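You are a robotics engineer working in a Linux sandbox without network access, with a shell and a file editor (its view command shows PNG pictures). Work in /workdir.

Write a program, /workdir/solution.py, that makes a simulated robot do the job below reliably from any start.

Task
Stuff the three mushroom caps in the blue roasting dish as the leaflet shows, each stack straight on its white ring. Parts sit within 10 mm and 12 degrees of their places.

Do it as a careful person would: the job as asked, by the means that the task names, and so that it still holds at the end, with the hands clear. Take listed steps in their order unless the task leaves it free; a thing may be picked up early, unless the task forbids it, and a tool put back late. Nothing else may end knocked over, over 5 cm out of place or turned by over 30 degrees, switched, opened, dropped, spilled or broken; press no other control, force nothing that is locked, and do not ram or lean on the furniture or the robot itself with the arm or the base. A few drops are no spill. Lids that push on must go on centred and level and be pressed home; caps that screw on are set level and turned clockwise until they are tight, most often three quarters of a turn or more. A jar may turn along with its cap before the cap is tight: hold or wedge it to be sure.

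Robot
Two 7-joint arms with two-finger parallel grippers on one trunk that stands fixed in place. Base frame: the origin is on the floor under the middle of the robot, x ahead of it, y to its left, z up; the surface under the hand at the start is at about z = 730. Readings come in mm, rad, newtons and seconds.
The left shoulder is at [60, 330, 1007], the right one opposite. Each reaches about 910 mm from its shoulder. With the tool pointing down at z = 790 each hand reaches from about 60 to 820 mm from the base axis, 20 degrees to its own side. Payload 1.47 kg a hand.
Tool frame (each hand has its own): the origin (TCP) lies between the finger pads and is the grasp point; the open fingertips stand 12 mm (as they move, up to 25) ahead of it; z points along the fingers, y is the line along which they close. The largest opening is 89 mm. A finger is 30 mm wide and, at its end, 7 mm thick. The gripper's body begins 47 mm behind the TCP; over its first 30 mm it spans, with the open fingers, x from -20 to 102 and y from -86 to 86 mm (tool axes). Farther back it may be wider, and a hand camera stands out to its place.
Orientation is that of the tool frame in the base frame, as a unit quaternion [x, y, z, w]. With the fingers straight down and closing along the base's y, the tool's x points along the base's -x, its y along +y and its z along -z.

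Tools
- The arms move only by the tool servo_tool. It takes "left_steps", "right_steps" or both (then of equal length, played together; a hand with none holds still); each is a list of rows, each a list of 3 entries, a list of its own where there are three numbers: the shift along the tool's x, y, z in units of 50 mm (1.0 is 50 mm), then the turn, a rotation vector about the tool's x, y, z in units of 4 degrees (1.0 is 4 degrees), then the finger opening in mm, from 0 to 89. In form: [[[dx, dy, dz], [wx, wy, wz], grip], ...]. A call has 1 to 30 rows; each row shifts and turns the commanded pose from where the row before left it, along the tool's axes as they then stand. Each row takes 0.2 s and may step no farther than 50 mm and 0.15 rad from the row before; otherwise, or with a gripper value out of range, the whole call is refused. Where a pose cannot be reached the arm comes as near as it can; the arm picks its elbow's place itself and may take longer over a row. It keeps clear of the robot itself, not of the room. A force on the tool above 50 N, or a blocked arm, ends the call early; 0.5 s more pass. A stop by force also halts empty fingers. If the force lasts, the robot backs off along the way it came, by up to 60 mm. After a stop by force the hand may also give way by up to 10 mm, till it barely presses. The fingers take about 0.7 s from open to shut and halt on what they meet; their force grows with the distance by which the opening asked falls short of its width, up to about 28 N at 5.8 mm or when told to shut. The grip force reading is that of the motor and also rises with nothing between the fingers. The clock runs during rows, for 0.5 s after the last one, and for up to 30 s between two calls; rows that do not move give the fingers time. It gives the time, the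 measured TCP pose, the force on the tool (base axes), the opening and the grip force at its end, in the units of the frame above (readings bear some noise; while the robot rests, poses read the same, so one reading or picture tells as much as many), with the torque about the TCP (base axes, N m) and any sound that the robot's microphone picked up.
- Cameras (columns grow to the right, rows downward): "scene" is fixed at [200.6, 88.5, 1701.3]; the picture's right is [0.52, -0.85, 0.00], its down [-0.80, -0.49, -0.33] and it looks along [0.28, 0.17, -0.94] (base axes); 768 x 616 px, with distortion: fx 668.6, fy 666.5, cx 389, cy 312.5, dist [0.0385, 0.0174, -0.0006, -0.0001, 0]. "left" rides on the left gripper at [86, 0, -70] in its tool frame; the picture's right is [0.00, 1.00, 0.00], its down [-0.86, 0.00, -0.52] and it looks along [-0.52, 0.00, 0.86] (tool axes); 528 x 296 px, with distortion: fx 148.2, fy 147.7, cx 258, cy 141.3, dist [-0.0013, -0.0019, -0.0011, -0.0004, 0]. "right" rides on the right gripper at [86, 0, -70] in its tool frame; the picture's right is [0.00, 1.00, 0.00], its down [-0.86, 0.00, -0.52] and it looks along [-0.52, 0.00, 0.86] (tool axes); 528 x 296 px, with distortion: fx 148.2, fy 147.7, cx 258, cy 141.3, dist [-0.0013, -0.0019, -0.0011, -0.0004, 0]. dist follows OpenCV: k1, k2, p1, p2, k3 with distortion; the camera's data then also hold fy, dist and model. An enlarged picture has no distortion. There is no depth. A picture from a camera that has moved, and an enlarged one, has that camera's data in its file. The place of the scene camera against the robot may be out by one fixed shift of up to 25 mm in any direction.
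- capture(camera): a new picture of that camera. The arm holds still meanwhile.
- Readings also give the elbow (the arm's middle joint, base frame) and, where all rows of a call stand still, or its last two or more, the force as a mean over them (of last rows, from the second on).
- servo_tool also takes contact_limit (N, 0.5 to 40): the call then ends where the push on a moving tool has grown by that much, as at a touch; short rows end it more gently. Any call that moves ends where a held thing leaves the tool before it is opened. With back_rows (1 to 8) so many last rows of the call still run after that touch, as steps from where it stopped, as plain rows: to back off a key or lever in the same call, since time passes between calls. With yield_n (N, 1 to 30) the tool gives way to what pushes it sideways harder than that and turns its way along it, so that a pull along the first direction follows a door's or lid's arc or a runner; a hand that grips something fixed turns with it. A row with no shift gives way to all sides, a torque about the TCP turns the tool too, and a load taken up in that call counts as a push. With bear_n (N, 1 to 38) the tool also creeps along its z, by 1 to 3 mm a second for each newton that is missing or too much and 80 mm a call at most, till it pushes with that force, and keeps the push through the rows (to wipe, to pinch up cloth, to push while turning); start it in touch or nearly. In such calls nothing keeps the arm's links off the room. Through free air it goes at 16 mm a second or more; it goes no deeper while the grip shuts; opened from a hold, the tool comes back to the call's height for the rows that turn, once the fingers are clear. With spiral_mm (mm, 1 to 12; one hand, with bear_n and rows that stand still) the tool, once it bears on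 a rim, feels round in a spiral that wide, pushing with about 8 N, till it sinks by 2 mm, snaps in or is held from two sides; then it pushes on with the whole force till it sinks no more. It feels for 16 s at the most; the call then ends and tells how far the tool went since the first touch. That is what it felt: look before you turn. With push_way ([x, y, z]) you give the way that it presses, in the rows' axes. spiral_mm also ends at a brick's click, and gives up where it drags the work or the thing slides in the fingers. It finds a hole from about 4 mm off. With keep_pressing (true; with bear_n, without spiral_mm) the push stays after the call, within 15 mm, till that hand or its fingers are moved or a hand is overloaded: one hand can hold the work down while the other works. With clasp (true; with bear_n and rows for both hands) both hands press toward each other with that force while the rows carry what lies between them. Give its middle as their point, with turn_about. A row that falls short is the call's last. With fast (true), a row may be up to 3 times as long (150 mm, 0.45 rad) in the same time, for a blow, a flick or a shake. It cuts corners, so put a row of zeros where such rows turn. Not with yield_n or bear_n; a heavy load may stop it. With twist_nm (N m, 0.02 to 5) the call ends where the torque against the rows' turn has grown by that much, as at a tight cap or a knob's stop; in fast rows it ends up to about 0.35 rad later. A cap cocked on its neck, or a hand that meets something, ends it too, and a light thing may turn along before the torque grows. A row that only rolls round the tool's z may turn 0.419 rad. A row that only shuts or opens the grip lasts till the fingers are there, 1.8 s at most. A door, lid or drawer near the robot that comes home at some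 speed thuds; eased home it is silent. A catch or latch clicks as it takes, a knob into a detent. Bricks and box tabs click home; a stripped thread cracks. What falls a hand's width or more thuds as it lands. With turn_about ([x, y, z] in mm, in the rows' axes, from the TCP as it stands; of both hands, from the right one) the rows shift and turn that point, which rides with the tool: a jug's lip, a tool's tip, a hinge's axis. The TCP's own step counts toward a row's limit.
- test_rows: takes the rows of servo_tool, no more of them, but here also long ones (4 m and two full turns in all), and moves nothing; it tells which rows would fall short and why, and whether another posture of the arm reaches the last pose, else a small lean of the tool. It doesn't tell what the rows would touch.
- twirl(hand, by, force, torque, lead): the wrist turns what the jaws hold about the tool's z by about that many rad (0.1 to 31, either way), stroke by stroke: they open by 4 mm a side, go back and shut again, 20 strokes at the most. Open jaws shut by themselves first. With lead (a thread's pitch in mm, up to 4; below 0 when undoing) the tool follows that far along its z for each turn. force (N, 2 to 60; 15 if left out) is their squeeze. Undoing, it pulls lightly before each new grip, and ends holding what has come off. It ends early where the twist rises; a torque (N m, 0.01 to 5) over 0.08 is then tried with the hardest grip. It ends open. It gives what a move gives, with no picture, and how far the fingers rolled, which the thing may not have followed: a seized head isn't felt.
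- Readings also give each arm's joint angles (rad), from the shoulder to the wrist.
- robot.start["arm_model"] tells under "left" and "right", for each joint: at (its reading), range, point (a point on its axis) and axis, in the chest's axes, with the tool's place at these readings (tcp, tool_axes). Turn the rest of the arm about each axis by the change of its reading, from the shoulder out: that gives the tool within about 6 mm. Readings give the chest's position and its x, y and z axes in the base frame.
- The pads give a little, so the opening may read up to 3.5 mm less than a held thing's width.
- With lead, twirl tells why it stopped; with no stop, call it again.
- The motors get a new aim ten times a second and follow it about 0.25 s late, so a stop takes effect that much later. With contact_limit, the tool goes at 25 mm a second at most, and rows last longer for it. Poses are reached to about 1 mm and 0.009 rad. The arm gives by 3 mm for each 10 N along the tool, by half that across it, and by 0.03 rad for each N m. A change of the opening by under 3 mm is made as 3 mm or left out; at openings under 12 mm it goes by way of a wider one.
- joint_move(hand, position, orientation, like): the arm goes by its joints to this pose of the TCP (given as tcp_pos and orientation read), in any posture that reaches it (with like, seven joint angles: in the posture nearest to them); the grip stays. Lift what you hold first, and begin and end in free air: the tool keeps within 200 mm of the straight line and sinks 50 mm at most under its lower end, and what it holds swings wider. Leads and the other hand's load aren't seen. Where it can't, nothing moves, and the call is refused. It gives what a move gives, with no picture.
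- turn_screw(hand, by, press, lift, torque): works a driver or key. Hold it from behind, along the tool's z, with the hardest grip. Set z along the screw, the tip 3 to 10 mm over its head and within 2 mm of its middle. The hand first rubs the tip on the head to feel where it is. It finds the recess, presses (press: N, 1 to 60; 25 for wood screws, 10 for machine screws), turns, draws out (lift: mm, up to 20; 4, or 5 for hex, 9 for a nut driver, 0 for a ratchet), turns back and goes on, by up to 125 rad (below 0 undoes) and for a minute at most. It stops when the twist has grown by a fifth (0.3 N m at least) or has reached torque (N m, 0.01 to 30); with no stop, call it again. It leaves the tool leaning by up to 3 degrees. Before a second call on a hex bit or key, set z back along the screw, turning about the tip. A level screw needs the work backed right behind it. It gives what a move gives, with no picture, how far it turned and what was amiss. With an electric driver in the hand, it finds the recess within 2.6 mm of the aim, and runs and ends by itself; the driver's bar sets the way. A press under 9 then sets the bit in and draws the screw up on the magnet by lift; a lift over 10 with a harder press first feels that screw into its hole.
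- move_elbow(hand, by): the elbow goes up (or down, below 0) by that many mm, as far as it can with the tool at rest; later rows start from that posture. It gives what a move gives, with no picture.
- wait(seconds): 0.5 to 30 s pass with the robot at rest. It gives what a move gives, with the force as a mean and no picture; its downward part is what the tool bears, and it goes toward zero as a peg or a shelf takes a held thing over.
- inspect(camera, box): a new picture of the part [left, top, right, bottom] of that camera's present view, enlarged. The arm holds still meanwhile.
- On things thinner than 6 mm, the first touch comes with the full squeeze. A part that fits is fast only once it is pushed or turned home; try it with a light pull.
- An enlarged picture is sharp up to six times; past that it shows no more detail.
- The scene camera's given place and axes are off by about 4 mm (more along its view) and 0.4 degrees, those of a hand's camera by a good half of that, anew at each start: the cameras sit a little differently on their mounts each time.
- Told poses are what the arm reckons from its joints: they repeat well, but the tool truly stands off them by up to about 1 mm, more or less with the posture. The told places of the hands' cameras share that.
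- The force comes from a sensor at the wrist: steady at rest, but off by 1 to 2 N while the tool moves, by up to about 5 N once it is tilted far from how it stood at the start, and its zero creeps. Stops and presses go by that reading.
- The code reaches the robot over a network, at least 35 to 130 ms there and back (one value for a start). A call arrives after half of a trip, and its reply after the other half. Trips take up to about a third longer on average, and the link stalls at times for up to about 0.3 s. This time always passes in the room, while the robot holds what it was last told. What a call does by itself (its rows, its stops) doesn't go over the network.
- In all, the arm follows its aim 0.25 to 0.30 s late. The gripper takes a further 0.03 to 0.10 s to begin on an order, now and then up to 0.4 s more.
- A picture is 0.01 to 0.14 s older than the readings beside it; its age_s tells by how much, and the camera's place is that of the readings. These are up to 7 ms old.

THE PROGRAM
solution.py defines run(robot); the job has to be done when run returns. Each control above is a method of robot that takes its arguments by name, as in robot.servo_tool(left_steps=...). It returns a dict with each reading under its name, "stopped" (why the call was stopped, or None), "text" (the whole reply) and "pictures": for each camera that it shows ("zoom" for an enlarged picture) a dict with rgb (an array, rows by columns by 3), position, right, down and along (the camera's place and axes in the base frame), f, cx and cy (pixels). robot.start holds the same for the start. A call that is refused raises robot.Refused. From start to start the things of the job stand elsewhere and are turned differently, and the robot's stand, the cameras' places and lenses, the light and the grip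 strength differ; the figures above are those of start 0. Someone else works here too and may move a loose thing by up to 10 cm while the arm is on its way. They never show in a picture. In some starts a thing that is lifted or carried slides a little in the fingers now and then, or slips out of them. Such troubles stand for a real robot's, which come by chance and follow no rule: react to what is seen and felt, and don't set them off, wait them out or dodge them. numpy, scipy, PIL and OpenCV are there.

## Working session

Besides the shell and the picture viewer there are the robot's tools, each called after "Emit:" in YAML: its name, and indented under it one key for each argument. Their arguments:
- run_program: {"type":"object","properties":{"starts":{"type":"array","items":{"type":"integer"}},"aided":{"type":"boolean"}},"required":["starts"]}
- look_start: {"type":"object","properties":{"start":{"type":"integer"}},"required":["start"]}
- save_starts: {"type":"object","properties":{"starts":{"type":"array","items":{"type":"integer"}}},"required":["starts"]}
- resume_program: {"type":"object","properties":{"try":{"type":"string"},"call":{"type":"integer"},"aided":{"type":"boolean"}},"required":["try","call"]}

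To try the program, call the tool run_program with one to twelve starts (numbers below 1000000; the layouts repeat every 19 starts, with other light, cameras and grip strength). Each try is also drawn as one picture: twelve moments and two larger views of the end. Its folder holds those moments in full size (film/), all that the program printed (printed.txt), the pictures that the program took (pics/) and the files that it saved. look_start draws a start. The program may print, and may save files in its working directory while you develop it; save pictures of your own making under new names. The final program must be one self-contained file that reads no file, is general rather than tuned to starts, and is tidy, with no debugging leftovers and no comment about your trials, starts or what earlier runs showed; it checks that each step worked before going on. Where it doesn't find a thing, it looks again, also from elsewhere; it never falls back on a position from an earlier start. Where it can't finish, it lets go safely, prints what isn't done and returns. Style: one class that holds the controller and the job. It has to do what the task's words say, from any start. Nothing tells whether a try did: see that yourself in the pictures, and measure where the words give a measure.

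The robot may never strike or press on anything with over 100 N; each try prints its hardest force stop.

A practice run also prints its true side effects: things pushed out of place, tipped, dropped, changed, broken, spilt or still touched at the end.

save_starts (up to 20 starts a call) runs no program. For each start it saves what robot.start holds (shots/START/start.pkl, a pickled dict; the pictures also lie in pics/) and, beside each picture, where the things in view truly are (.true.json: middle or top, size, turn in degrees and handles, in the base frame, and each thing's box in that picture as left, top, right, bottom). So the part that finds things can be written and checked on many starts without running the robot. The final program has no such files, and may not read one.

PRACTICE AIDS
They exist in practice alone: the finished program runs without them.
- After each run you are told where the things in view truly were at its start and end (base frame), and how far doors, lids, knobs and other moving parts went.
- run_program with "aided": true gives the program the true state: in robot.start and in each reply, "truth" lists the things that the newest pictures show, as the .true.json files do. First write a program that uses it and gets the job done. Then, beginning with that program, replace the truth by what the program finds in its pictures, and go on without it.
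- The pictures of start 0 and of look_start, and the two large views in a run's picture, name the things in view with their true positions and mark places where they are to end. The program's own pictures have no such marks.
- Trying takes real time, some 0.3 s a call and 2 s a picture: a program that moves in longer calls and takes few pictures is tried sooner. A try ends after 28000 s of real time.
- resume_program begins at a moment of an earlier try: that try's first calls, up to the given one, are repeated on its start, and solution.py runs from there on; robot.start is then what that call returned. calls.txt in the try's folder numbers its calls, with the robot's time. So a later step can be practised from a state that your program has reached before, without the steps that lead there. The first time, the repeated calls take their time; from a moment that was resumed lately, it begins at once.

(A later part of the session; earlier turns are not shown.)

Emit:
run_program:
  starts: [266,267,268,269,270,276,277,279,280,282,283,284]
  aided: true

```text
start 266: the program ran to its end; ended at 671 s after 645 calls; force stops 0; side effects: none; picture: runs/033_start266/film.png
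truly, at the start (base frame, mm): roasting dish middle [638.0, 213.0, 741.0], turned -93.0 degrees; mushroom cap middle [485.0, 366.0, 745.0], turned 91.0 degrees; lamb patty middle [464.0, -47.0, 747.0], turned 89.0 degrees; tomato slice middle [404.0, 467.0, 736.0], turned -14.0 degrees; goat cheese round middle [324.0, 52.0, 746.0], turned -164.0 degrees; mushroom cap middle [479.0, 202.0, 745.0], turned 126.0 degrees; lamb patty middle [547.0, -80.0, 747.0], turned 8.0 degrees; tomato slice middle [326.0, 220.0, 745.0], turned 149.0 degrees; goat cheese round middle [332.0, -21.0, 748.0], turned -51.0 degrees; mushroom cap middle [469.0, 58.0, 745.0], turned -175.0 degrees; lamb patty middle [645.0, -40.0, 747.0], turned -46.0 degrees; tomato slice middle [367.0, 134.0, 746.0], turned 140.0 degrees; goat cheese round middle [399.0, -100.0, 748.0], turned 163.0 degrees; lamb skewer middle [594.0, 487.0, 829.0], turned 90.0 degrees; lamb skewer middle [589.0, 551.0, 829.0], turned -176.0 degrees; patty board middle [547.0, -48.0, 734.0], turned -91.0 degrees
truly, at the end (base frame, mm): roasting dish middle [638.0, 213.0, 741.0], turned -93.0 degrees; mushroom cap middle [640.0, 215.0, 750.0], turned 173.0 degrees; lamb patty middle [643.0, 316.0, 758.0], turned 99.0 degrees; tomato slice middle [635.0, 107.0, 774.0], turned -13.0 degrees; goat cheese round middle [638.0, 215.0, 788.0], turned -167.0 degrees; mushroom cap middle [643.0, 317.0, 750.0], turned 127.0 degrees; lamb patty middle [635.0, 106.0, 758.0], turned 99.0 degrees; tomato slice middle [644.0, 318.0, 774.0], turned 171.0 degrees; goat cheese round middle [633.0, 107.0, 788.0], turned 27.0 degrees; mushroom cap middle [634.0, 107.0, 750.0], turned 166.0 degrees; lamb patty middle [641.0, 216.0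, 758.0], turned 44.0 degrees; tomato slice middle [641.0, 216.0, 774.0], turned 140.0 degrees; goat cheese round middle [641.0, 318.0, 788.0], turned -107.0 degrees; mixing wheel middle [392.0, -375.0, 754.0], turned 90.0 degrees; lamb skewer middle [589.0, 551.0, 829.0], turned -176.0 degrees; lamb skewer middle [591.0, 614.0, 829.0], turned -82.0 degrees

start 267: the program ran to its end; ended at 871 s after 809 calls; force stops 0; side effects: none; picture: runs/033_start267/film.png
truly, at the start (base frame, mm): roasting dish middle [695.0, 112.0, 741.0], turned -93.0 degrees; mushroom cap middle [544.0, 244.0, 745.0], turned 97.0 degrees; lamb patty middle [493.0, -162.0, 747.0], turned -76.0 degrees; tomato slice middle [417.0, 200.0, 746.0], turned 90.0 degrees; goat cheese round middle [383.0, -17.0, 748.0], turned 108.0 degrees; mushroom cap middle [543.0, 103.0, 745.0], turned 161.0 degrees; lamb patty middle [606.0, -156.0, 747.0], turned 164.0 degrees; tomato slice middle [385.0, 68.0, 746.0], turned 63.0 degrees; goat cheese round middle [373.0, -106.0, 746.0], turned -119.0 degrees; mushroom cap middle [520.0, -39.0, 745.0], turned -170.0 degrees; lamb patty middle [708.0, -188.0, 747.0], turned 39.0 degrees; tomato slice middle [506.0, 368.0, 736.0], turned 176.0 degrees; goat cheese round middle [364.0, -177.0, 743.0], turned -76.0 degrees; patty board middle [606.0, -156.0, 734.0], turned -86.0 degrees; shaker lid middle [527.0, -382.0, 766.0], turned 90.0 degrees; spout cap middle [442.0, -390.0, 748.0], turned 90.0 degrees
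truly, at the end (base frame, mm): roasting dish middle [695.0, 112.0, 741.0], turned -93.0 degrees; mushroom cap middle [700.0, 221.0, 750.0], turned -113.0 degrees; lamb patty middle [695.0, 111.0, 758.0], turned 14.0 degrees; tomato slice middle [699.0, 222.0, 774.0], turned 70.0 degrees; goat cheese round middle [695.0, 113.0, 788.0], turned 168.0 degrees; mushroom cap middle [691.0, 8.0, 750.0], turned -118.0 degrees; lamb patty middle [698.0, 221.0, 758.0], turned 149.0 degrees; tomato slice middle [695.0, 112.0, 774.0], turned 43.0 degrees; goat cheese round middle [697.0, 222.0, 788.0], turned 67.0 degrees; mushroom cap middle [695.0, 111.0, 750.0], turned -80.0 degrees; lamb patty middle [691.0, 8.0, 758.0], turned 28.0 degrees; tomato slice middle [691.0, 8.0, 774.0], turned 156.0 degrees; goat cheese round middle [687.0, 9.0, 788.0], turned 114.0 degrees; mixing wheel middle [442.0, -475.0, 754.0], turned 90.0 degrees; spout cap middle [442.0, -390.0, 748.0], turned 90.0 degrees; drying board middle [487.0, -430.0, 739.0], turned -90.0 degrees

start 268: the program ran to its end; ended at 923 s after 817 calls; force stops 0; side effects: none; picture: runs/033_start268/film.png
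truly, at the start (base frame, mm): roasting dish middle [579.0, 31.0, 741.0], turned -88.0 degrees; mushroom cap middle [420.0, 105.0, 745.0], turned 90.0 degrees; lamb patty middle [414.0, -299.0, 745.0], turned 27.0 degrees; tomato slice middle [324.0, 208.0, 736.0], turned 90.0 degrees; goat cheese round middle [317.0, -145.0, 748.0], turned 90.0 degrees; mushroom cap middle [420.0, -17.0, 745.0], turned 140.0 degrees; lamb patty middle [529.0, -281.0, 747.0], turned -142.0 degrees; tomato slice middle [287.0, 120.0, 746.0], turned -73.0 degrees; goat cheese round middle [317.0, -211.0, 748.0], turned 90.0 degrees; mushroom cap middle [420.0, -139.0, 745.0], turned -170.0 degrees; lamb patty middle [705.0, -274.0, 739.0], turned -156.0 degrees; tomato slice middle [317.0, -66.0, 746.0], turned 140.0 degrees; goat cheese round middle [317.0, -277.0, 748.0], turned 90.0 degrees; lamb skewer middle [544.0, 287.0, 829.0], turned 90.0 degrees; lamb skewer middle [608.0, 288.0, 829.0], turned 137.0 degrees; lamb skewer middle [539.0, 351.0, 829.0], turned -176.0 degrees
truly, at the end (base frame, mm): roasting dish middle [579.0, 31.0, 741.0], turned -88.0 degrees; mushroom cap middle [579.0, 138.0, 750.0], turned 159.0 degrees; lamb patty middle [585.0, -77.0, 758.0], turned -63.0 degrees; tomato slice middle [577.0, 137.0, 774.0], turned 110.0 degrees; goat cheese round middle [578.0, 140.0, 788.0], turned 131.0 degrees; mushroom cap middle [584.0, -77.0, 750.0], turned -140.0 degrees; lamb patty middle [582.0, 33.0, 758.0], turned -161.0 degrees; tomato slice middle [583.0, 33.0, 774.0], turned -73.0 degrees; goat cheese round middle [583.0, -76.0, 788.0], turned 41.0 degrees; mushroom cap middle [578.0, 33.0, 750.0], turned -164.0 degrees; lamb patty middle [579.0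, 137.0, 758.0], turned -176.0 degrees; tomato slice middle [584.0, -76.0, 774.0], turned 49.0 degrees; goat cheese round middle [579.0, 32.0, 788.0], turned 60.0 degrees; mixing wheel middle [342.0, -575.0, 754.0], turned 90.0 degrees; spout cap middle [342.0, -490.0, 748.0], turned 90.0 degrees; drying board middle [387.0, -530.0, 739.0], turned -90.0 degrees

start 269: the program ran to its end; ended at 726 s after 680 calls; force stops 0; side effects: none; picture: runs/033_start269/film.png
truly, at the start (base frame, mm): roasting dish middle [581.0, 155.0, 741.0], turned -93.0 degrees; mushroom cap middle [420.0, 255.0, 745.0], turned 90.0 degrees; lamb patty middle [417.0, -93.0, 747.0], turned 90.0 degrees; tomato slice middle [296.0, 312.0, 741.0], turned 60.0 degrees; goat cheese round middle [413.0, -158.0, 738.0], turned -93.0 degrees; mushroom cap middle [420.0, 133.0, 745.0], turned 140.0 degrees; lamb patty middle [501.0, -138.0, 747.0], turned -1.0 degrees; tomato slice middle [303.0, 188.0, 746.0], turned 95.0 degrees; goat cheese round middle [317.0, -61.0, 748.0], turned 90.0 degrees; mushroom cap middle [420.0, 11.0, 745.0], turned -170.0 degrees; lamb patty middle [602.0, -134.0, 747.0], turned -177.0 degrees; tomato slice middle [295.0, 99.0, 746.0], turned -180.0 degrees; goat cheese round middle [270.0, -157.0, 745.0], turned -164.0 degrees; patty board middle [500.0, -93.0, 734.0], turned -90.0 degrees; topping board middle [317.0, 65.0, 735.0], turned -90.0 degrees; shaker lid middle [427.0, -332.0, 766.0], turned 90.0 degrees
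truly, at the end (base frame, mm): roasting dish middle [581.0, 155.0, 741.0], turned -93.0 degrees; mushroom cap middle [576.0, 46.0, 750.0], turned 60.0 degrees; lamb patty middle [585.0, 264.0, 758.0], turned 175.0 degrees; tomato slice middle [581.0, 153.0, 774.0], turned -19.0 degrees; goat cheese round middle [573.0, 50.0, 788.0], turned -153.0 degrees; mushroom cap middle [581.0, 153.0, 750.0], turned 151.0 degrees; lamb patty middle [580.0, 151.0, 758.0], turned -82.0 degrees; tomato slice middle [575.0, 47.0, 774.0], turned 135.0 degrees; goat cheese round middle [578.0, 154.0, 788.0], turned 172.0 degrees; mushroom cap middle [586.0, 263.0, 750.0], turned -72.0 degrees; lamb patty middle [576.0, 47.0, 758.0], turned 82.0 degrees; tomato slice middle [585.0, 263.0, 774.0], turned -140.0 degrees; goat cheese round middle [583.0, 262.0, 788.0], turned -167.0 degrees; mixing wheel middle [342.0, -425.0, 754.0], turned 90.0 degrees; lamb skewer middle [541.0, 564.0, 829.0], turned -82.0 degrees; lamb skewer middle [539.0, 501.0, 829.0], turned -176.0 degrees

start 270: the program ran to its end; ended at 697 s after 655 calls; force stops 0; side effects: none; picture: runs/033_start270/film.png
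truly, at the start (base frame, mm): roasting dish middle [691.0, 136.0, 741.0], turned -90.0 degrees; mushroom cap middle [559.0, 310.0, 745.0], turned 96.0 degrees; lamb patty middle [510.0, -149.0, 745.0], turned 172.0 degrees; tomato slice middle [417.0, 250.0, 746.0], turned 90.0 degrees; goat cheese round middle [417.0, 5.0, 748.0], turned 90.0 degrees; mushroom cap middle [533.0, 144.0, 745.0], turned 147.0 degrees; lamb patty middle [600.0, -93.0, 747.0], turned 160.0 degrees; tomato slice middle [453.0, 382.0, 736.0], turned 170.0 degrees; goat cheese round middle [417.0, -61.0, 748.0], turned 90.0 degrees; mushroom cap middle [543.0, 14.0, 745.0], turned 177.0 degrees; lamb patty middle [765.0, -121.0, 739.0], turned 168.0 degrees; tomato slice middle [417.0, 84.0, 746.0], turned 140.0 degrees; goat cheese round middle [388.0, -143.0, 748.0], turned 70.0 degrees; topping board middle [417.0, 65.0, 735.0], turned -90.0 degrees; lamb skewer middle [644.0, 437.0, 829.0], turned 90.0 degrees; shaker lid middle [527.0, -332.0, 766.0], turned 90.0 degrees
truly, at the end (base frame, mm): roasting dish middle [691.0, 136.0, 741.0], turned -90.0 degrees; mushroom cap middle [693.0, 243.0, 751.0], turned 24.0 degrees; lamb patty middle [691.0, 244.0, 759.0], turned -87.0 degrees; tomato slice middle [691.0, 135.0, 774.0], turned 110.0 degrees; goat cheese round middle [690.0, 135.0, 788.0], turned 151.0 degrees; mushroom cap middle [693.0, 29.0, 750.0], turned -162.0 degrees; lamb patty middle [691.0, 136.0, 758.0], turned -140.0 degrees; tomato slice middle [691.0, 241.0, 774.0], turned -130.0 degrees; goat cheese round middle [689.0, 241.0, 788.0], turned -179.0 degrees; mushroom cap middle [692.0, 135.0, 750.0], turned -81.0 degrees; lamb patty middle [692.0, 29.0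, 758.0], turned 168.0 degrees; tomato slice middle [692.0, 29.0, 774.0], turned 140.0 degrees; goat cheese round middle [691.0, 29.0, 788.0], turned 69.0 degrees; mixing wheel middle [442.0, -425.0, 754.0], turned 90.0 degrees; spout cap middle [442.0, -340.0, 748.0], turned 90.0 degrees; sealing ring middle [527.0, -425.0, 750.0], turned 90.0 degrees

start 276: the program ran to its end; ended at 876 s after 742 calls; force stops 0; side effects: none; picture: runs/033_start276/film.png
truly, at the start (base frame, mm): roasting dish middle [664.0, 72.0, 741.0], turned -91.0 degrees; mushroom cap middle [533.0, 185.0, 745.0], turned 91.0 degrees; lamb patty middle [530.0, -242.0, 746.0], turned -152.0 degrees; tomato slice middle [415.0, 132.0, 746.0], turned 158.0 degrees; goat cheese round middle [407.0, -98.0, 748.0], turned 88.0 degrees; mushroom cap middle [527.0, 40.0, 745.0], turned 178.0 degrees; lamb patty middle [634.0, -231.0, 747.0], turned -131.0 degrees; tomato slice middle [389.0, 236.0, 736.0], turned -32.0 degrees; goat cheese round middle [405.0, -164.0, 748.0], turned 88.0 degrees; mushroom cap middle [520.0, -89.0, 745.0], turned -170.0 degrees; lamb patty middle [832.0, -154.0, 739.0], turned 33.0 degrees; tomato slice middle [379.0, 8.0, 746.0], turned 3.0 degrees; goat cheese round middle [403.0, -230.0, 748.0], turned 88.0 degrees; lamb skewer middle [644.0, 337.0, 829.0], turned 90.0 degrees; lamb skewer middle [708.0, 338.0, 829.0], turned 137.0 degrees; lamb skewer middle [639.0, 401.0, 829.0], turned -176.0 degrees
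truly, at the end (base frame, mm): roasting dish middle [664.0, 72.0, 741.0], turned -91.0 degrees; mushroom cap middle [664.0, 180.0, 750.0], turned -160.0 degrees; lamb patty middle [664.0, -35.0, 758.0], turned 118.0 degrees; tomato slice middle [663.0, 72.0, 774.0], turned -142.0 degrees; goat cheese round middle [664.0, 181.0, 788.0], turned 158.0 degrees; mushroom cap middle [662.0, 71.0, 750.0], turned -121.0 degrees; lamb patty middle [662.0, 72.0, 758.0], turned -132.0 degrees; tomato slice middle [664.0, 181.0, 774.0], turned -31.0 degrees; goat cheese round middle [662.0, 73.0, 788.0], turned 48.0 degrees; mushroom cap middle [664.0, -35.0, 750.0], turned 61.0 degrees; lamb patty middle [662.0, 181.0, 758.0], turned 63.0 degrees; tomato slice middle [663.0, -35.0, 774.0], turned -87.0 degrees; goat cheese round middle [662.0, -34.0, 788.0], turned 48.0 degrees; mixing wheel middle [442.0, -525.0, 754.0], turned 90.0 degrees; spout cap middle [442.0, -440.0, 748.0], turned 90.0 degrees; drying board middle [487.0, -480.0, 739.0], turned -90.0 degrees

start 277: the program ran to its end; ended at 767 s after 682 calls; force stops 0; side effects: none; picture: runs/033_start277/film.png
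truly, at the start (base frame, mm): roasting dish middle [686.0, 57.0, 741.0], turned -87.0 degrees; mushroom cap middle [541.0, 177.0, 745.0], turned 84.0 degrees; lamb patty middle [687.0, -217.0, 747.0], turned -180.0 degrees; tomato slice middle [477.0, 297.0, 736.0], turned 105.0 degrees; goat cheese round middle [381.0, -94.0, 748.0], turned 30.0 degrees; mushroom cap middle [524.0, 35.0, 745.0], turned 136.0 degrees; lamb patty middle [600.0, -193.0, 747.0], turned 160.0 degrees; tomato slice middle [388.0, 80.0, 746.0], turned 14.0 degrees; goat cheese round middle [495.0, -215.0, 746.0], turned 129.0 degrees; mushroom cap middle [520.0, -89.0, 745.0], turned -170.0 degrees; lamb patty middle [826.0, -171.0, 739.0], turned -49.0 degrees; tomato slice middle [417.0, -16.0, 746.0], turned 140.0 degrees; goat cheese round middle [433.0, -266.0, 746.0], turned -7.0 degrees; lamb skewer middle [644.0, 337.0, 829.0], turned 90.0 degrees; lamb skewer middle [708.0, 338.0, 829.0], turned 137.0 degrees; lamb skewer middle [639.0, 401.0, 829.0], turned -176.0 degrees
truly, at the end (base frame, mm): roasting dish middle [686.0, 57.0, 741.0], turned -87.0 degrees; mushroom cap middle [680.0, 166.0, 750.0], turned 94.0 degrees; lamb patty middle [693.0, -47.0, 758.0], turned 160.0 degrees; tomato slice middle [680.0, 165.0, 774.0], turned 105.0 degrees; goat cheese round middle [676.0, 164.0, 788.0], turned 118.0 degrees; mushroom cap middle [687.0, 58.0, 750.0], turned 147.0 degrees; lamb patty middle [687.0, 57.0, 758.0], turned 159.0 degrees; tomato slice middle [686.0, 57.0, 774.0], turned -7.0 degrees; goat cheese round middle [691.0, -48.0, 788.0], turned 109.0 degrees; mushroom cap middle [693.0, -47.0, 750.0], turned 90.0 degrees; lamb patty middle [679.0, 166.0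, 758.0], turned -20.0 degrees; tomato slice middle [693.0, -47.0, 774.0], turned 49.0 degrees; goat cheese round middle [687.0, 55.0, 788.0], turned -78.0 degrees; mixing wheel middle [442.0, -525.0, 754.0], turned 90.0 degrees; spout cap middle [442.0, -440.0, 748.0], turned 90.0 degrees; drying board middle [487.0, -480.0, 739.0], turned -90.0 degrees

start 279: the program ran to its end; ended at 805 s after 734 calls; force stops 0; side effects: none; picture: runs/033_start279/film.png
truly, at the start (base frame, mm): roasting dish middle [634.0, 51.0, 741.0], turned -95.0 degrees; mushroom cap middle [477.0, 194.0, 745.0], turned 83.0 degrees; lamb patty middle [467.0, -193.0, 747.0], turned 90.0 degrees; tomato slice middle [361.0, 195.0, 745.0], turned 58.0 degrees; goat cheese round middle [318.0, -104.0, 744.0], turned 74.0 degrees; mushroom cap middle [470.0, 33.0, 745.0], turned 140.0 degrees; lamb patty middle [607.0, -186.0, 747.0], turned 63.0 degrees; tomato slice middle [344.0, 108.0, 746.0], turned -166.0 degrees; goat cheese round middle [391.0, -214.0, 748.0], turned 20.0 degrees; mushroom cap middle [470.0, -89.0, 745.0], turned -170.0 degrees; lamb patty middle [786.0, -218.0, 739.0], turned -76.0 degrees; tomato slice middle [341.0, 19.0, 746.0], turned 103.0 degrees; goat cheese round middle [319.0, -240.0, 744.0], turned -148.0 degrees; lamb skewer middle [594.0, 337.0, 829.0], turned 90.0 degrees; lamb skewer middle [658.0, 338.0, 829.0], turned 137.0 degrees; lamb skewer middle [589.0, 401.0, 829.0], turned -176.0 degrees
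truly, at the end (base frame, mm): roasting dish middle [634.0, 51.0, 741.0], turned -95.0 degrees; mushroom cap middle [635.0, 49.0, 750.0], turned 132.0 degrees; lamb patty middle [646.0, 157.0, 758.0], turned 151.0 degrees; tomato slice middle [645.0, 158.0, 774.0], turned 111.0 degrees; goat cheese round middle [644.0, 158.0, 788.0], turned 43.0 degrees; mushroom cap middle [645.0, 155.0, 750.0], turned -123.0 degrees; lamb patty middle [635.0, 49.0, 758.0], turned 34.0 degrees; tomato slice middle [635.0, 50.0, 774.0], turned -136.0 degrees; goat cheese round middle [624.0, -58.0, 788.0], turned -1.0 degrees; mushroom cap middle [625.0, -53.0, 750.0], turned 130.0 degrees; lamb patty middle [625.0, -53.0, 758.0], turned -6.0 degrees; tomato slice middle [624.0, -55.0, 774.0], turned 23.0 degrees; goat cheese round middle [635.0, 52.0, 788.0], turned 177.0 degrees; mixing wheel middle [392.0, -525.0, 754.0], turned 90.0 degrees; spout cap middle [392.0, -440.0, 748.0], turned 90.0 degrees; drying board middle [437.0, -480.0, 739.0], turned -90.0 degrees

start 280: the program ran to its end; ended at 878 s after 779 calls; force stops 0; side effects: none; picture: runs/033_start280/film.png
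truly, at the start (base frame, mm): roasting dish middle [694.0, 62.0, 741.0], turned -91.0 degrees; mushroom cap middle [507.0, 271.0, 745.0], turned 76.0 degrees; lamb patty middle [503.0, -253.0, 747.0], turned 93.0 degrees; tomato slice middle [386.0, 257.0, 736.0], turned -65.0 degrees; goat cheese round middle [417.0, -95.0, 748.0], turned 90.0 degrees; mushroom cap middle [543.0, 51.0, 745.0], turned 146.0 degrees; lamb patty middle [609.0, -207.0, 747.0], turned 160.0 degrees; tomato slice middle [417.0, 67.0, 746.0], turned 115.0 degrees; goat cheese round middle [417.0, -161.0, 748.0], turned 90.0 degrees; mushroom cap middle [519.0, -97.0, 745.0], turned -176.0 degrees; lamb patty middle [790.0, -184.0, 739.0], turned 126.0 degrees; tomato slice middle [417.0, -16.0, 746.0], turned 140.0 degrees; goat cheese round middle [417.0, -227.0, 748.0], turned 90.0 degrees; lamb skewer middle [644.0, 337.0, 829.0], turned 90.0 degrees; shaker lid middle [527.0, -432.0, 766.0], turned 90.0 degrees; spout cap middle [442.0, -440.0, 748.0], turned 90.0 degrees
truly, at the end (base frame, mm): roasting dish middle [694.0, 62.0, 741.0], turned -91.0 degrees; mushroom cap middle [698.0, 167.0, 750.0], turned 55.0 degrees; lamb patty middle [696.0, 61.0, 758.0], turned 14.0 degrees; tomato slice middle [697.0, 169.0, 774.0], turned -115.0 degrees; goat cheese round middle [694.0, 167.0, 788.0], turned 180.0 degrees; mushroom cap middle [696.0, 61.0, 750.0], turned -123.0 degrees; lamb patty middle [694.0, -46.0, 758.0], turned 155.0 degrees; tomato slice middle [695.0, 62.0, 774.0], turned 75.0 degrees; goat cheese round middle [696.0, 62.0, 788.0], turned 38.0 degrees; mushroom cap middle [693.0, -45.0, 750.0], turned 144.0 degrees; lamb patty middle [698.0, 167.0, 758.0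], turned 157.0 degrees; tomato slice middle [693.0, -44.0, 774.0], turned 98.0 degrees; goat cheese round middle [692.0, -44.0, 788.0], turned 40.0 degrees; mixing wheel middle [442.0, -525.0, 754.0], turned 90.0 degrees; spout cap middle [442.0, -440.0, 748.0], turned 90.0 degrees; drying board middle [487.0, -480.0, 739.0], turned -90.0 degrees

start 282: the program ran to its end; ended at 1042 s after 947 calls; force stops 0; side effects: none; picture: runs/033_start282/film.png
truly, at the start (base frame, mm): roasting dish middle [583.0, 59.0, 741.0], turned -88.0 degrees; mushroom cap middle [437.0, 202.0, 745.0], turned 93.0 degrees; lamb patty middle [417.0, -193.0, 747.0], turned 90.0 degrees; tomato slice middle [316.0, 272.0, 736.0], turned 172.0 degrees; goat cheese round middle [293.0, 146.0, 748.0], turned 134.0 degrees; mushroom cap middle [421.0, 71.0, 745.0], turned 150.0 degrees; lamb patty middle [528.0, -170.0, 747.0], turned -67.0 degrees; tomato slice middle [317.0, 67.0, 746.0], turned 115.0 degrees; goat cheese round middle [307.0, -168.0, 748.0], turned 1.0 degrees; mushroom cap middle [420.0, -89.0, 745.0], turned -170.0 degrees; lamb patty middle [624.0, -186.0, 747.0], turned 40.0 degrees; tomato slice middle [317.0, -16.0, 746.0], turned 140.0 degrees; goat cheese round middle [317.0, -227.0, 748.0], turned 90.0 degrees; patty board middle [500.0, -193.0, 734.0], turned -90.0 degrees; lamb skewer middle [544.0, 337.0, 829.0], turned 90.0 degrees; lamb skewer middle [608.0, 338.0, 829.0], turned 137.0 degrees
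truly, at the end (base frame, mm): roasting dish middle [583.0, 59.0, 741.0], turned -88.0 degrees; mushroom cap middle [579.0, 167.0, 750.0], turned 110.0 degrees; lamb patty middle [585.0, -47.0, 758.0], turned 91.0 degrees; tomato slice middle [577.0, 166.0, 774.0], turned 108.0 degrees; goat cheese round middle [577.0, 165.0, 788.0], turned 173.0 degrees; mushroom cap middle [583.0, 61.0, 750.0], turned -118.0 degrees; lamb patty middle [577.0, 168.0, 758.0], turned 27.0 degrees; tomato slice middle [582.0, 59.0, 774.0], turned 165.0 degrees; goat cheese round middle [586.0, -48.0, 788.0], turned -48.0 degrees; mushroom cap middle [585.0, -47.0, 750.0], turned 153.0 degrees; lamb patty middle [583.0, 63.0, 758.0], turned -99.0 degrees; tomato slice middle [587.0, -48.0, 774.0], turned -120.0 degrees; goat cheese round middle [582.0, 59.0, 788.0], turned 70.0 degrees; mixing wheel middle [342.0, -525.0, 754.0], turned 90.0 degrees; spout cap middle [342.0, -440.0, 748.0], turned 90.0 degrees; sealing ring middle [427.0, -525.0, 750.0], turned 90.0 degrees

start 283: the program ran to its end; ended at 865 s after 775 calls; force stops 0; side effects: none; picture: runs/033_start283/film.png
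truly, at the start (base frame, mm): roasting dish middle [523.0, 178.0, 741.0], turned -94.0 degrees; mushroom cap middle [370.0, 255.0, 745.0], turned 90.0 degrees; lamb patty middle [337.0, -124.0, 747.0], turned 155.0 degrees; tomato slice middle [304.0, 409.0, 736.0], turned 164.0 degrees; goat cheese round middle [267.0, 5.0, 748.0], turned 90.0 degrees; mushroom cap middle [370.0, 133.0, 745.0], turned 140.0 degrees; lamb patty middle [489.0, -125.0, 747.0], turned 104.0 degrees; tomato slice middle [222.0, 168.0, 744.0], turned 4.0 degrees; goat cheese round middle [267.0, -61.0, 748.0], turned 90.0 degrees; mushroom cap middle [370.0, 11.0, 745.0], turned -170.0 degrees; lamb patty middle [579.0, -105.0, 747.0], turned 151.0 degrees; tomato slice middle [267.0, 84.0, 746.0], turned 140.0 degrees; goat cheese round middle [267.0, -127.0, 748.0], turned 90.0 degrees; lamb skewer middle [494.0, 437.0, 829.0], turned 90.0 degrees; lamb skewer middle [558.0, 437.0, 829.0], turned 137.0 degrees; lamb skewer middle [489.0, 501.0, 829.0], turned -176.0 degrees
truly, at the end (base frame, mm): roasting dish middle [523.0, 178.0, 741.0], turned -94.0 degrees; mushroom cap middle [524.0, 176.0, 751.0], turned 102.0 degrees; lamb patty middle [515.0, 70.0, 758.0], turned 116.0 degrees; tomato slice middle [524.0, 176.0, 774.0], turned 144.0 degrees; goat cheese round middle [523.0, 177.0, 788.0], turned 151.0 degrees; mushroom cap middle [532.0, 284.0, 751.0], turned 118.0 degrees; lamb patty middle [532.0, 282.0, 759.0], turned 147.0 degrees; tomato slice middle [531.0, 282.0, 774.0], turned -7.0 degrees; goat cheese round middle [510.0, 72.0, 788.0], turned 171.0 degrees; mushroom cap middle [516.0, 70.0, 750.0], turned -128.0 degrees; lamb patty middle [526.0, 176.0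, 759.0], turned 152.0 degrees; tomato slice middle [514.0, 71.0, 774.0], turned -160.0 degrees; goat cheese round middle [531.0, 283.0, 788.0], turned 110.0 degrees; lamb skewer middle [491.0, 563.0, 829.0], turned -82.0 degrees; mixing wheel middle [292.0, -425.0, 754.0], turned 90.0 degrees; lamb skewer middle [489.0, 501.0, 829.0], turned -176.0 degrees

start 284: the program ran to its end; ended at 758 s after 677 calls; force stops 0; side effects: none; picture: runs/033_start284/film.png
truly, at the start (base frame, mm): roasting dish middle [700.0, 120.0, 741.0], turned -92.0 degrees; mushroom cap middle [548.0, 218.0, 745.0], turned 99.0 degrees; lamb patty middle [517.0, -143.0, 747.0], turned 90.0 degrees; tomato slice middle [486.0, 357.0, 736.0], turned 23.0 degrees; goat cheese round middle [439.0, -146.0, 748.0], turned -67.0 degrees; mushroom cap middle [520.0, 83.0, 745.0], turned 140.0 degrees; lamb patty middle [593.0, -195.0, 745.0], turned -97.0 degrees; tomato slice middle [388.0, 162.0, 746.0], turned -75.0 degrees; goat cheese round middle [415.0, -87.0, 748.0], turned 90.0 degrees; mushroom cap middle [520.0, -39.0, 745.0], turned -170.0 degrees; lamb patty middle [674.0, -116.0, 747.0], turned 85.0 degrees; tomato slice middle [414.0, 58.0, 746.0], turned 140.0 degrees; goat cheese round middle [379.0, -161.0, 748.0], turned 87.0 degrees; topping board middle [414.0, 39.0, 735.0], turned -90.0 degrees; patty board middle [600.0, -143.0, 734.0], turned -90.0 degrees; lamb skewer middle [644.0, 387.0, 829.0], turned 90.0 degrees
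truly, at the end (base frame, mm): roasting dish middle [700.0, 120.0, 741.0], turned -92.0 degrees; mushroom cap middle [702.0, 224.0, 750.0], turned 41.0 degrees; lamb patty middle [702.0, 225.0, 758.0], turned -140.0 degrees; tomato slice middle [703.0, 224.0, 774.0], turned 83.0 degrees; goat cheese round middle [703.0, 226.0, 788.0], turned 22.0 degrees; mushroom cap middle [699.0, 13.0, 750.0], turned 139.0 degrees; lamb patty middle [700.0, 13.0, 758.0], turned -156.0 degrees; tomato slice middle [700.0, 120.0, 774.0], turned -34.0 degrees; goat cheese round middle [700.0, 120.0, 788.0], turned -140.0 degrees; mushroom cap middle [702.0, 118.0, 751.0], turned -71.0 degrees; lamb patty middle [701.0, 119.0, 759.0], turned 125.0 degrees; tomato slice middle [698.0, 13.0, 774.0], turned -180.0 degrees; goat cheese round middle [696.0, 14.0, 788.0], turned 47.0 degrees; mixing wheel middle [442.0, -475.0, 754.0], turned 90.0 degrees; spout cap middle [442.0, -390.0, 748.0], turned 90.0 degrees; drying board middle [487.0, -430.0, 739.0], turned -90.0 degrees
```

```bash
cd /workdir/dev; python capmove.py '033_*' | head -4 | cut -c1-170; python capmove.py '033_*' | tail -1; for d in ../runs/033_*; do echo "== $(basename $d) surveys $(grep -c '> survey' $d/log.txt) slide $(grep -c '> slide' $d/log.txt) push $(grep -c '> push_cap' $d/log.txt) mend $(grep -c '> mend' $d/log.txt) pickNone $(grep -c '< pick None' $d/log.txt) left $(grep -c 'left the tool' $d/log.txt) delivF $(grep -c '< deliver False' $d/log.txt) unreach $(grep -c 'unreachable' $d/log.txt) short $(grep -c SHORT $d/log.txt) tiltwrong $(grep -c TILTWRONG $d/log.txt) sound $(grep -c SOUND $d/log.txt) printed '$(cat $d/printed.txt | head -c 100)'"; done; grep -h "fit read_seat stuffed" ../runs/033_*/log.txt |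 python -c "
import sys,re,numpy as np
Q=[];D=[]
for l in sys.stdin:
    Q.append(float(re.search(r'q ([\d.]+)',l).group(1))); d=np.array(re.search(r'from guess \[(.*?)\]',l).group(1).split(),float); D.append(np.hypot(*d[:2]))
print(len(Q),np.percentile(Q,[0,5,50]),np.percentile(D,[50,95,100]))"
```

```text
36 [30  6  0  0  0  0  0]
1.4 033_start283 n372 d[-1.  1.  0.] tilt 0>0 lean 0 z 787.6 offy 0.3 Fz [0.0, 0.0, 0.0, 0.0] w [61.2, 61.2, 61.2, 61.2]
1.0 033_start267 n300 d[-1.  0.  0.] tilt 0>0 lean 10 z 790.3 offy 0.8 Fz [0.4, 0.5, 0.4, 1.1] w [60.5, 60.5, 60.5, 60.5]
1.0 033_start268 n337 d[0. 1. 0.] tilt 1>0 lean 0 z 788.5 offy -0.5 Fz [-0.4, -0.2, 0.0, -0.3] w [60.8, 60.8, 61.2, 61.2]
level: offy [  0.5   1.5 105.6] z [787.1 787.5 788.1 788.6 788.8] dFz [-0.6 -0.4 -0.1  0.2  0.3]
== 033_start266 surveys 1 slide 0 push 0 mend 0 pickNone 0 left 0 delivF 0 unreach 0 short 0 tiltwrong 0 sound 0 printed ''
== 033_start267 surveys 3 slide 0 push 0 mend 0 pickNone 1 left 2 delivF 1 unreach 0 short 0 tiltwrong 0 sound 0 printed ''
== 033_start268 surveys 2 slide 1 push 1 mend 1 pickNone 0 left 0 delivF 0 unreach 0 short 0 tiltwrong 0 sound 0 printed ''
== 033_start269 surveys 1 slide 0 push 0 mend 0 pickNone 1 left 0 delivF 0 unreach 0 short 0 tiltwrong 0 sound 0 printed ''
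== 033_start270 surveys 1 slide 0 push 0 mend 0 pickNone 0 left 0 delivF 0 unreach 0 short 0 tiltwrong 0 sound 0 printed ''
== 033_start276 surveys 2 slide 0 push 0 mend 0 pickNone 1 left 0 delivF 0 unreach 0 short 0 tiltwrong 0 sound 0 printed ''
== 033_start277 surveys 1 slide 0 push 0 mend 0 pickNone 0 left 3 delivF 0 unreach 0 short 0 tiltwrong 0 sound 0 printed ''
== 033_start279 surveys 2 slide 0 push 0 mend 0 pickNone 1 left 0 delivF 0 unreach 0 short 0 tiltwrong 0 sound 0 printed ''
== 033_start280 surveys 2 slide 0 push 0 mend 0 pickNone 0 left 1 delivF 1 unreach 0 short 0 tiltwrong 0 sound 0 printed ''
== 033_start282 surveys 3 slide 1 push 0 mend 1 pickNone 2 left 4 delivF 2 unreach 0 short 0 tiltwrong 0 sound 0 printed ''
== 033_start283 surveys 2 slide 0 push 0 mend 0 pickNone 1 left 2 delivF 1 unreach 3 short 0 tiltwrong 0 sound 0 printed ''
== 033_start284 surveys 1 slide 0 push 0 mend 0 pickNone 0 left 0 delivF 0 unreach 0 short 0 tiltwrong 0 sound 0 printed ''
149 [0.49 0.63 0.67] [ 0.9486833   3.81885998 11.96327714]
```

```bash
cd /workdir; ls runs | tail -15; grep -n "stuffed\|push_cap\|slide" runs/033_start268/log.txt | head -40; wc -l dev/main.py
```

```text
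031_start259
031_start262
032_start247
033_start266
033_start267
033_start268
033_start269
033_start270
033_start276
033_start277
033_start279
033_start280
033_start282
033_start283
033_start284
104: 350  395.1     fit read_seat stuffed cap 3 q 0.65 [586.9 -78.9 750.8] tilt 4 from guess [ 2.8 -0.7  0.6] err [ 2.9 -1.9 -0.2] tt 0 
121: 399  449.9     fit read_seat stuffed cap 3 q 0.66 [590.3  22.5 752.2] tilt 3 from guess [ 9.4 -7.4  2.8] err [ 1.3  0.5 -0.8] tt 6 
122: 399  449.9     fit read_seat stuffed cap 3 q 0.66 [590.3  22.5 752.3] tilt 3 from guess [ 0. -0.  0.] err [ 1.3  0.5 -0.7] tt 6 
123: 399  449.9     > push_cap (array([590.3,  22.5, 752.2]), array([579.9,  31.5, 737.3]))
124: 405  464.7     < push_cap True cpu 0.1 
126: 415  472.4       fit read_seat stuffed cap 3 q 0.67 [578.   32.9 750.6] tilt 4 from guess [-2.9  3.   1.2] err [ 1.  -0.1 -0.4] tt 0 
134: 424  478.4   > slide (array([566.6,  37.6, 756.8]), array([579.9,  31.5, 737.3]), array([580.9,  29.9, 749.4]))
136: 431  495.4   < slide True cpu 0.1 
138: 441  501.3     fit read_seat stuffed cap 3 q 0.66 [577.7  31.8 750. ] tilt 5 from guess [-3.1  1.9  0.6] err [-0.3 -1.2 -0. ] tt 0 
155: 494  569.3     fit read_seat stuffed cap 3 q 0.69 [579.7 137.5 751.4] tilt 2 from guess [0.7 0.3 1. ] err [0.7 0.5 1.4] tt 0 
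171: 542  624.1     fit read_seat stuffed cap 3 q 0.61 [585.3 -76.7 749.4] tilt 4 from guess [ 1.1  1.4 -0.8] err [ 1.3  0.3 -1.6] tt 0 
187: 590  674.6     fit read_seat stuffed cap 3 q 0.67 [578.7  32.5 750.4] tilt 3 from guess [-2.2  2.6  1. ] err [ 0.7 -0.5  0.4] tt 0 
203: 634  721.1     fit read_seat stuffed cap 3 q 0.68 [579.1 137.5 750.5] tilt 3 from guess [0.1 0.3 0.1] err [0.1 0.5 0.5] tt 0 
219: 682  771.8     fit read_seat stuffed cap 3 q 0.65 [585.9 -77.9 750.2] tilt 6 from guess [1.8 0.2 0. ] err [ 1.9 -0.9 -0.8] tt 0 
235: 726  818.0     fit read_seat stuffed cap 3 q 0.63 [580.4  32.3 750.8] tilt 4 from guess [-0.5  2.4  1.4] err [ 2.4 -0.7  0.8] tt 0 
252: 778  878.9     fit read_seat stuffed cap 3 q 0.69 [579.  137.6 750.7] tilt 4 from guess [0.1 0.3 0.3] err [ 0.  -0.4  0.7] tt 0 
257: 791  893.5   fit read_seat stuffed cap 3 q 0.64 [586.3 -76.8 750.1] tilt 5 from guess [ 2.1  1.4 -0.1] err [2.3 0.2 0.1] tt 0 
261: 800  900.0   fit read_seat stuffed cap 3 q 0.63 [580.   33.  750.9] tilt 4 from guess [-0.9  3.1  1.6] err [ 2.  -0.   0.9] tt 0 
265: 813  915.6   fit read_seat stuffed cap 3 q 0.69 [578.9 137.4 751.7] tilt 4 from guess [-0.   0.2  1.3] err [-0.1 -0.6  1.7] tt 0 
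1113 dev/main.py
```

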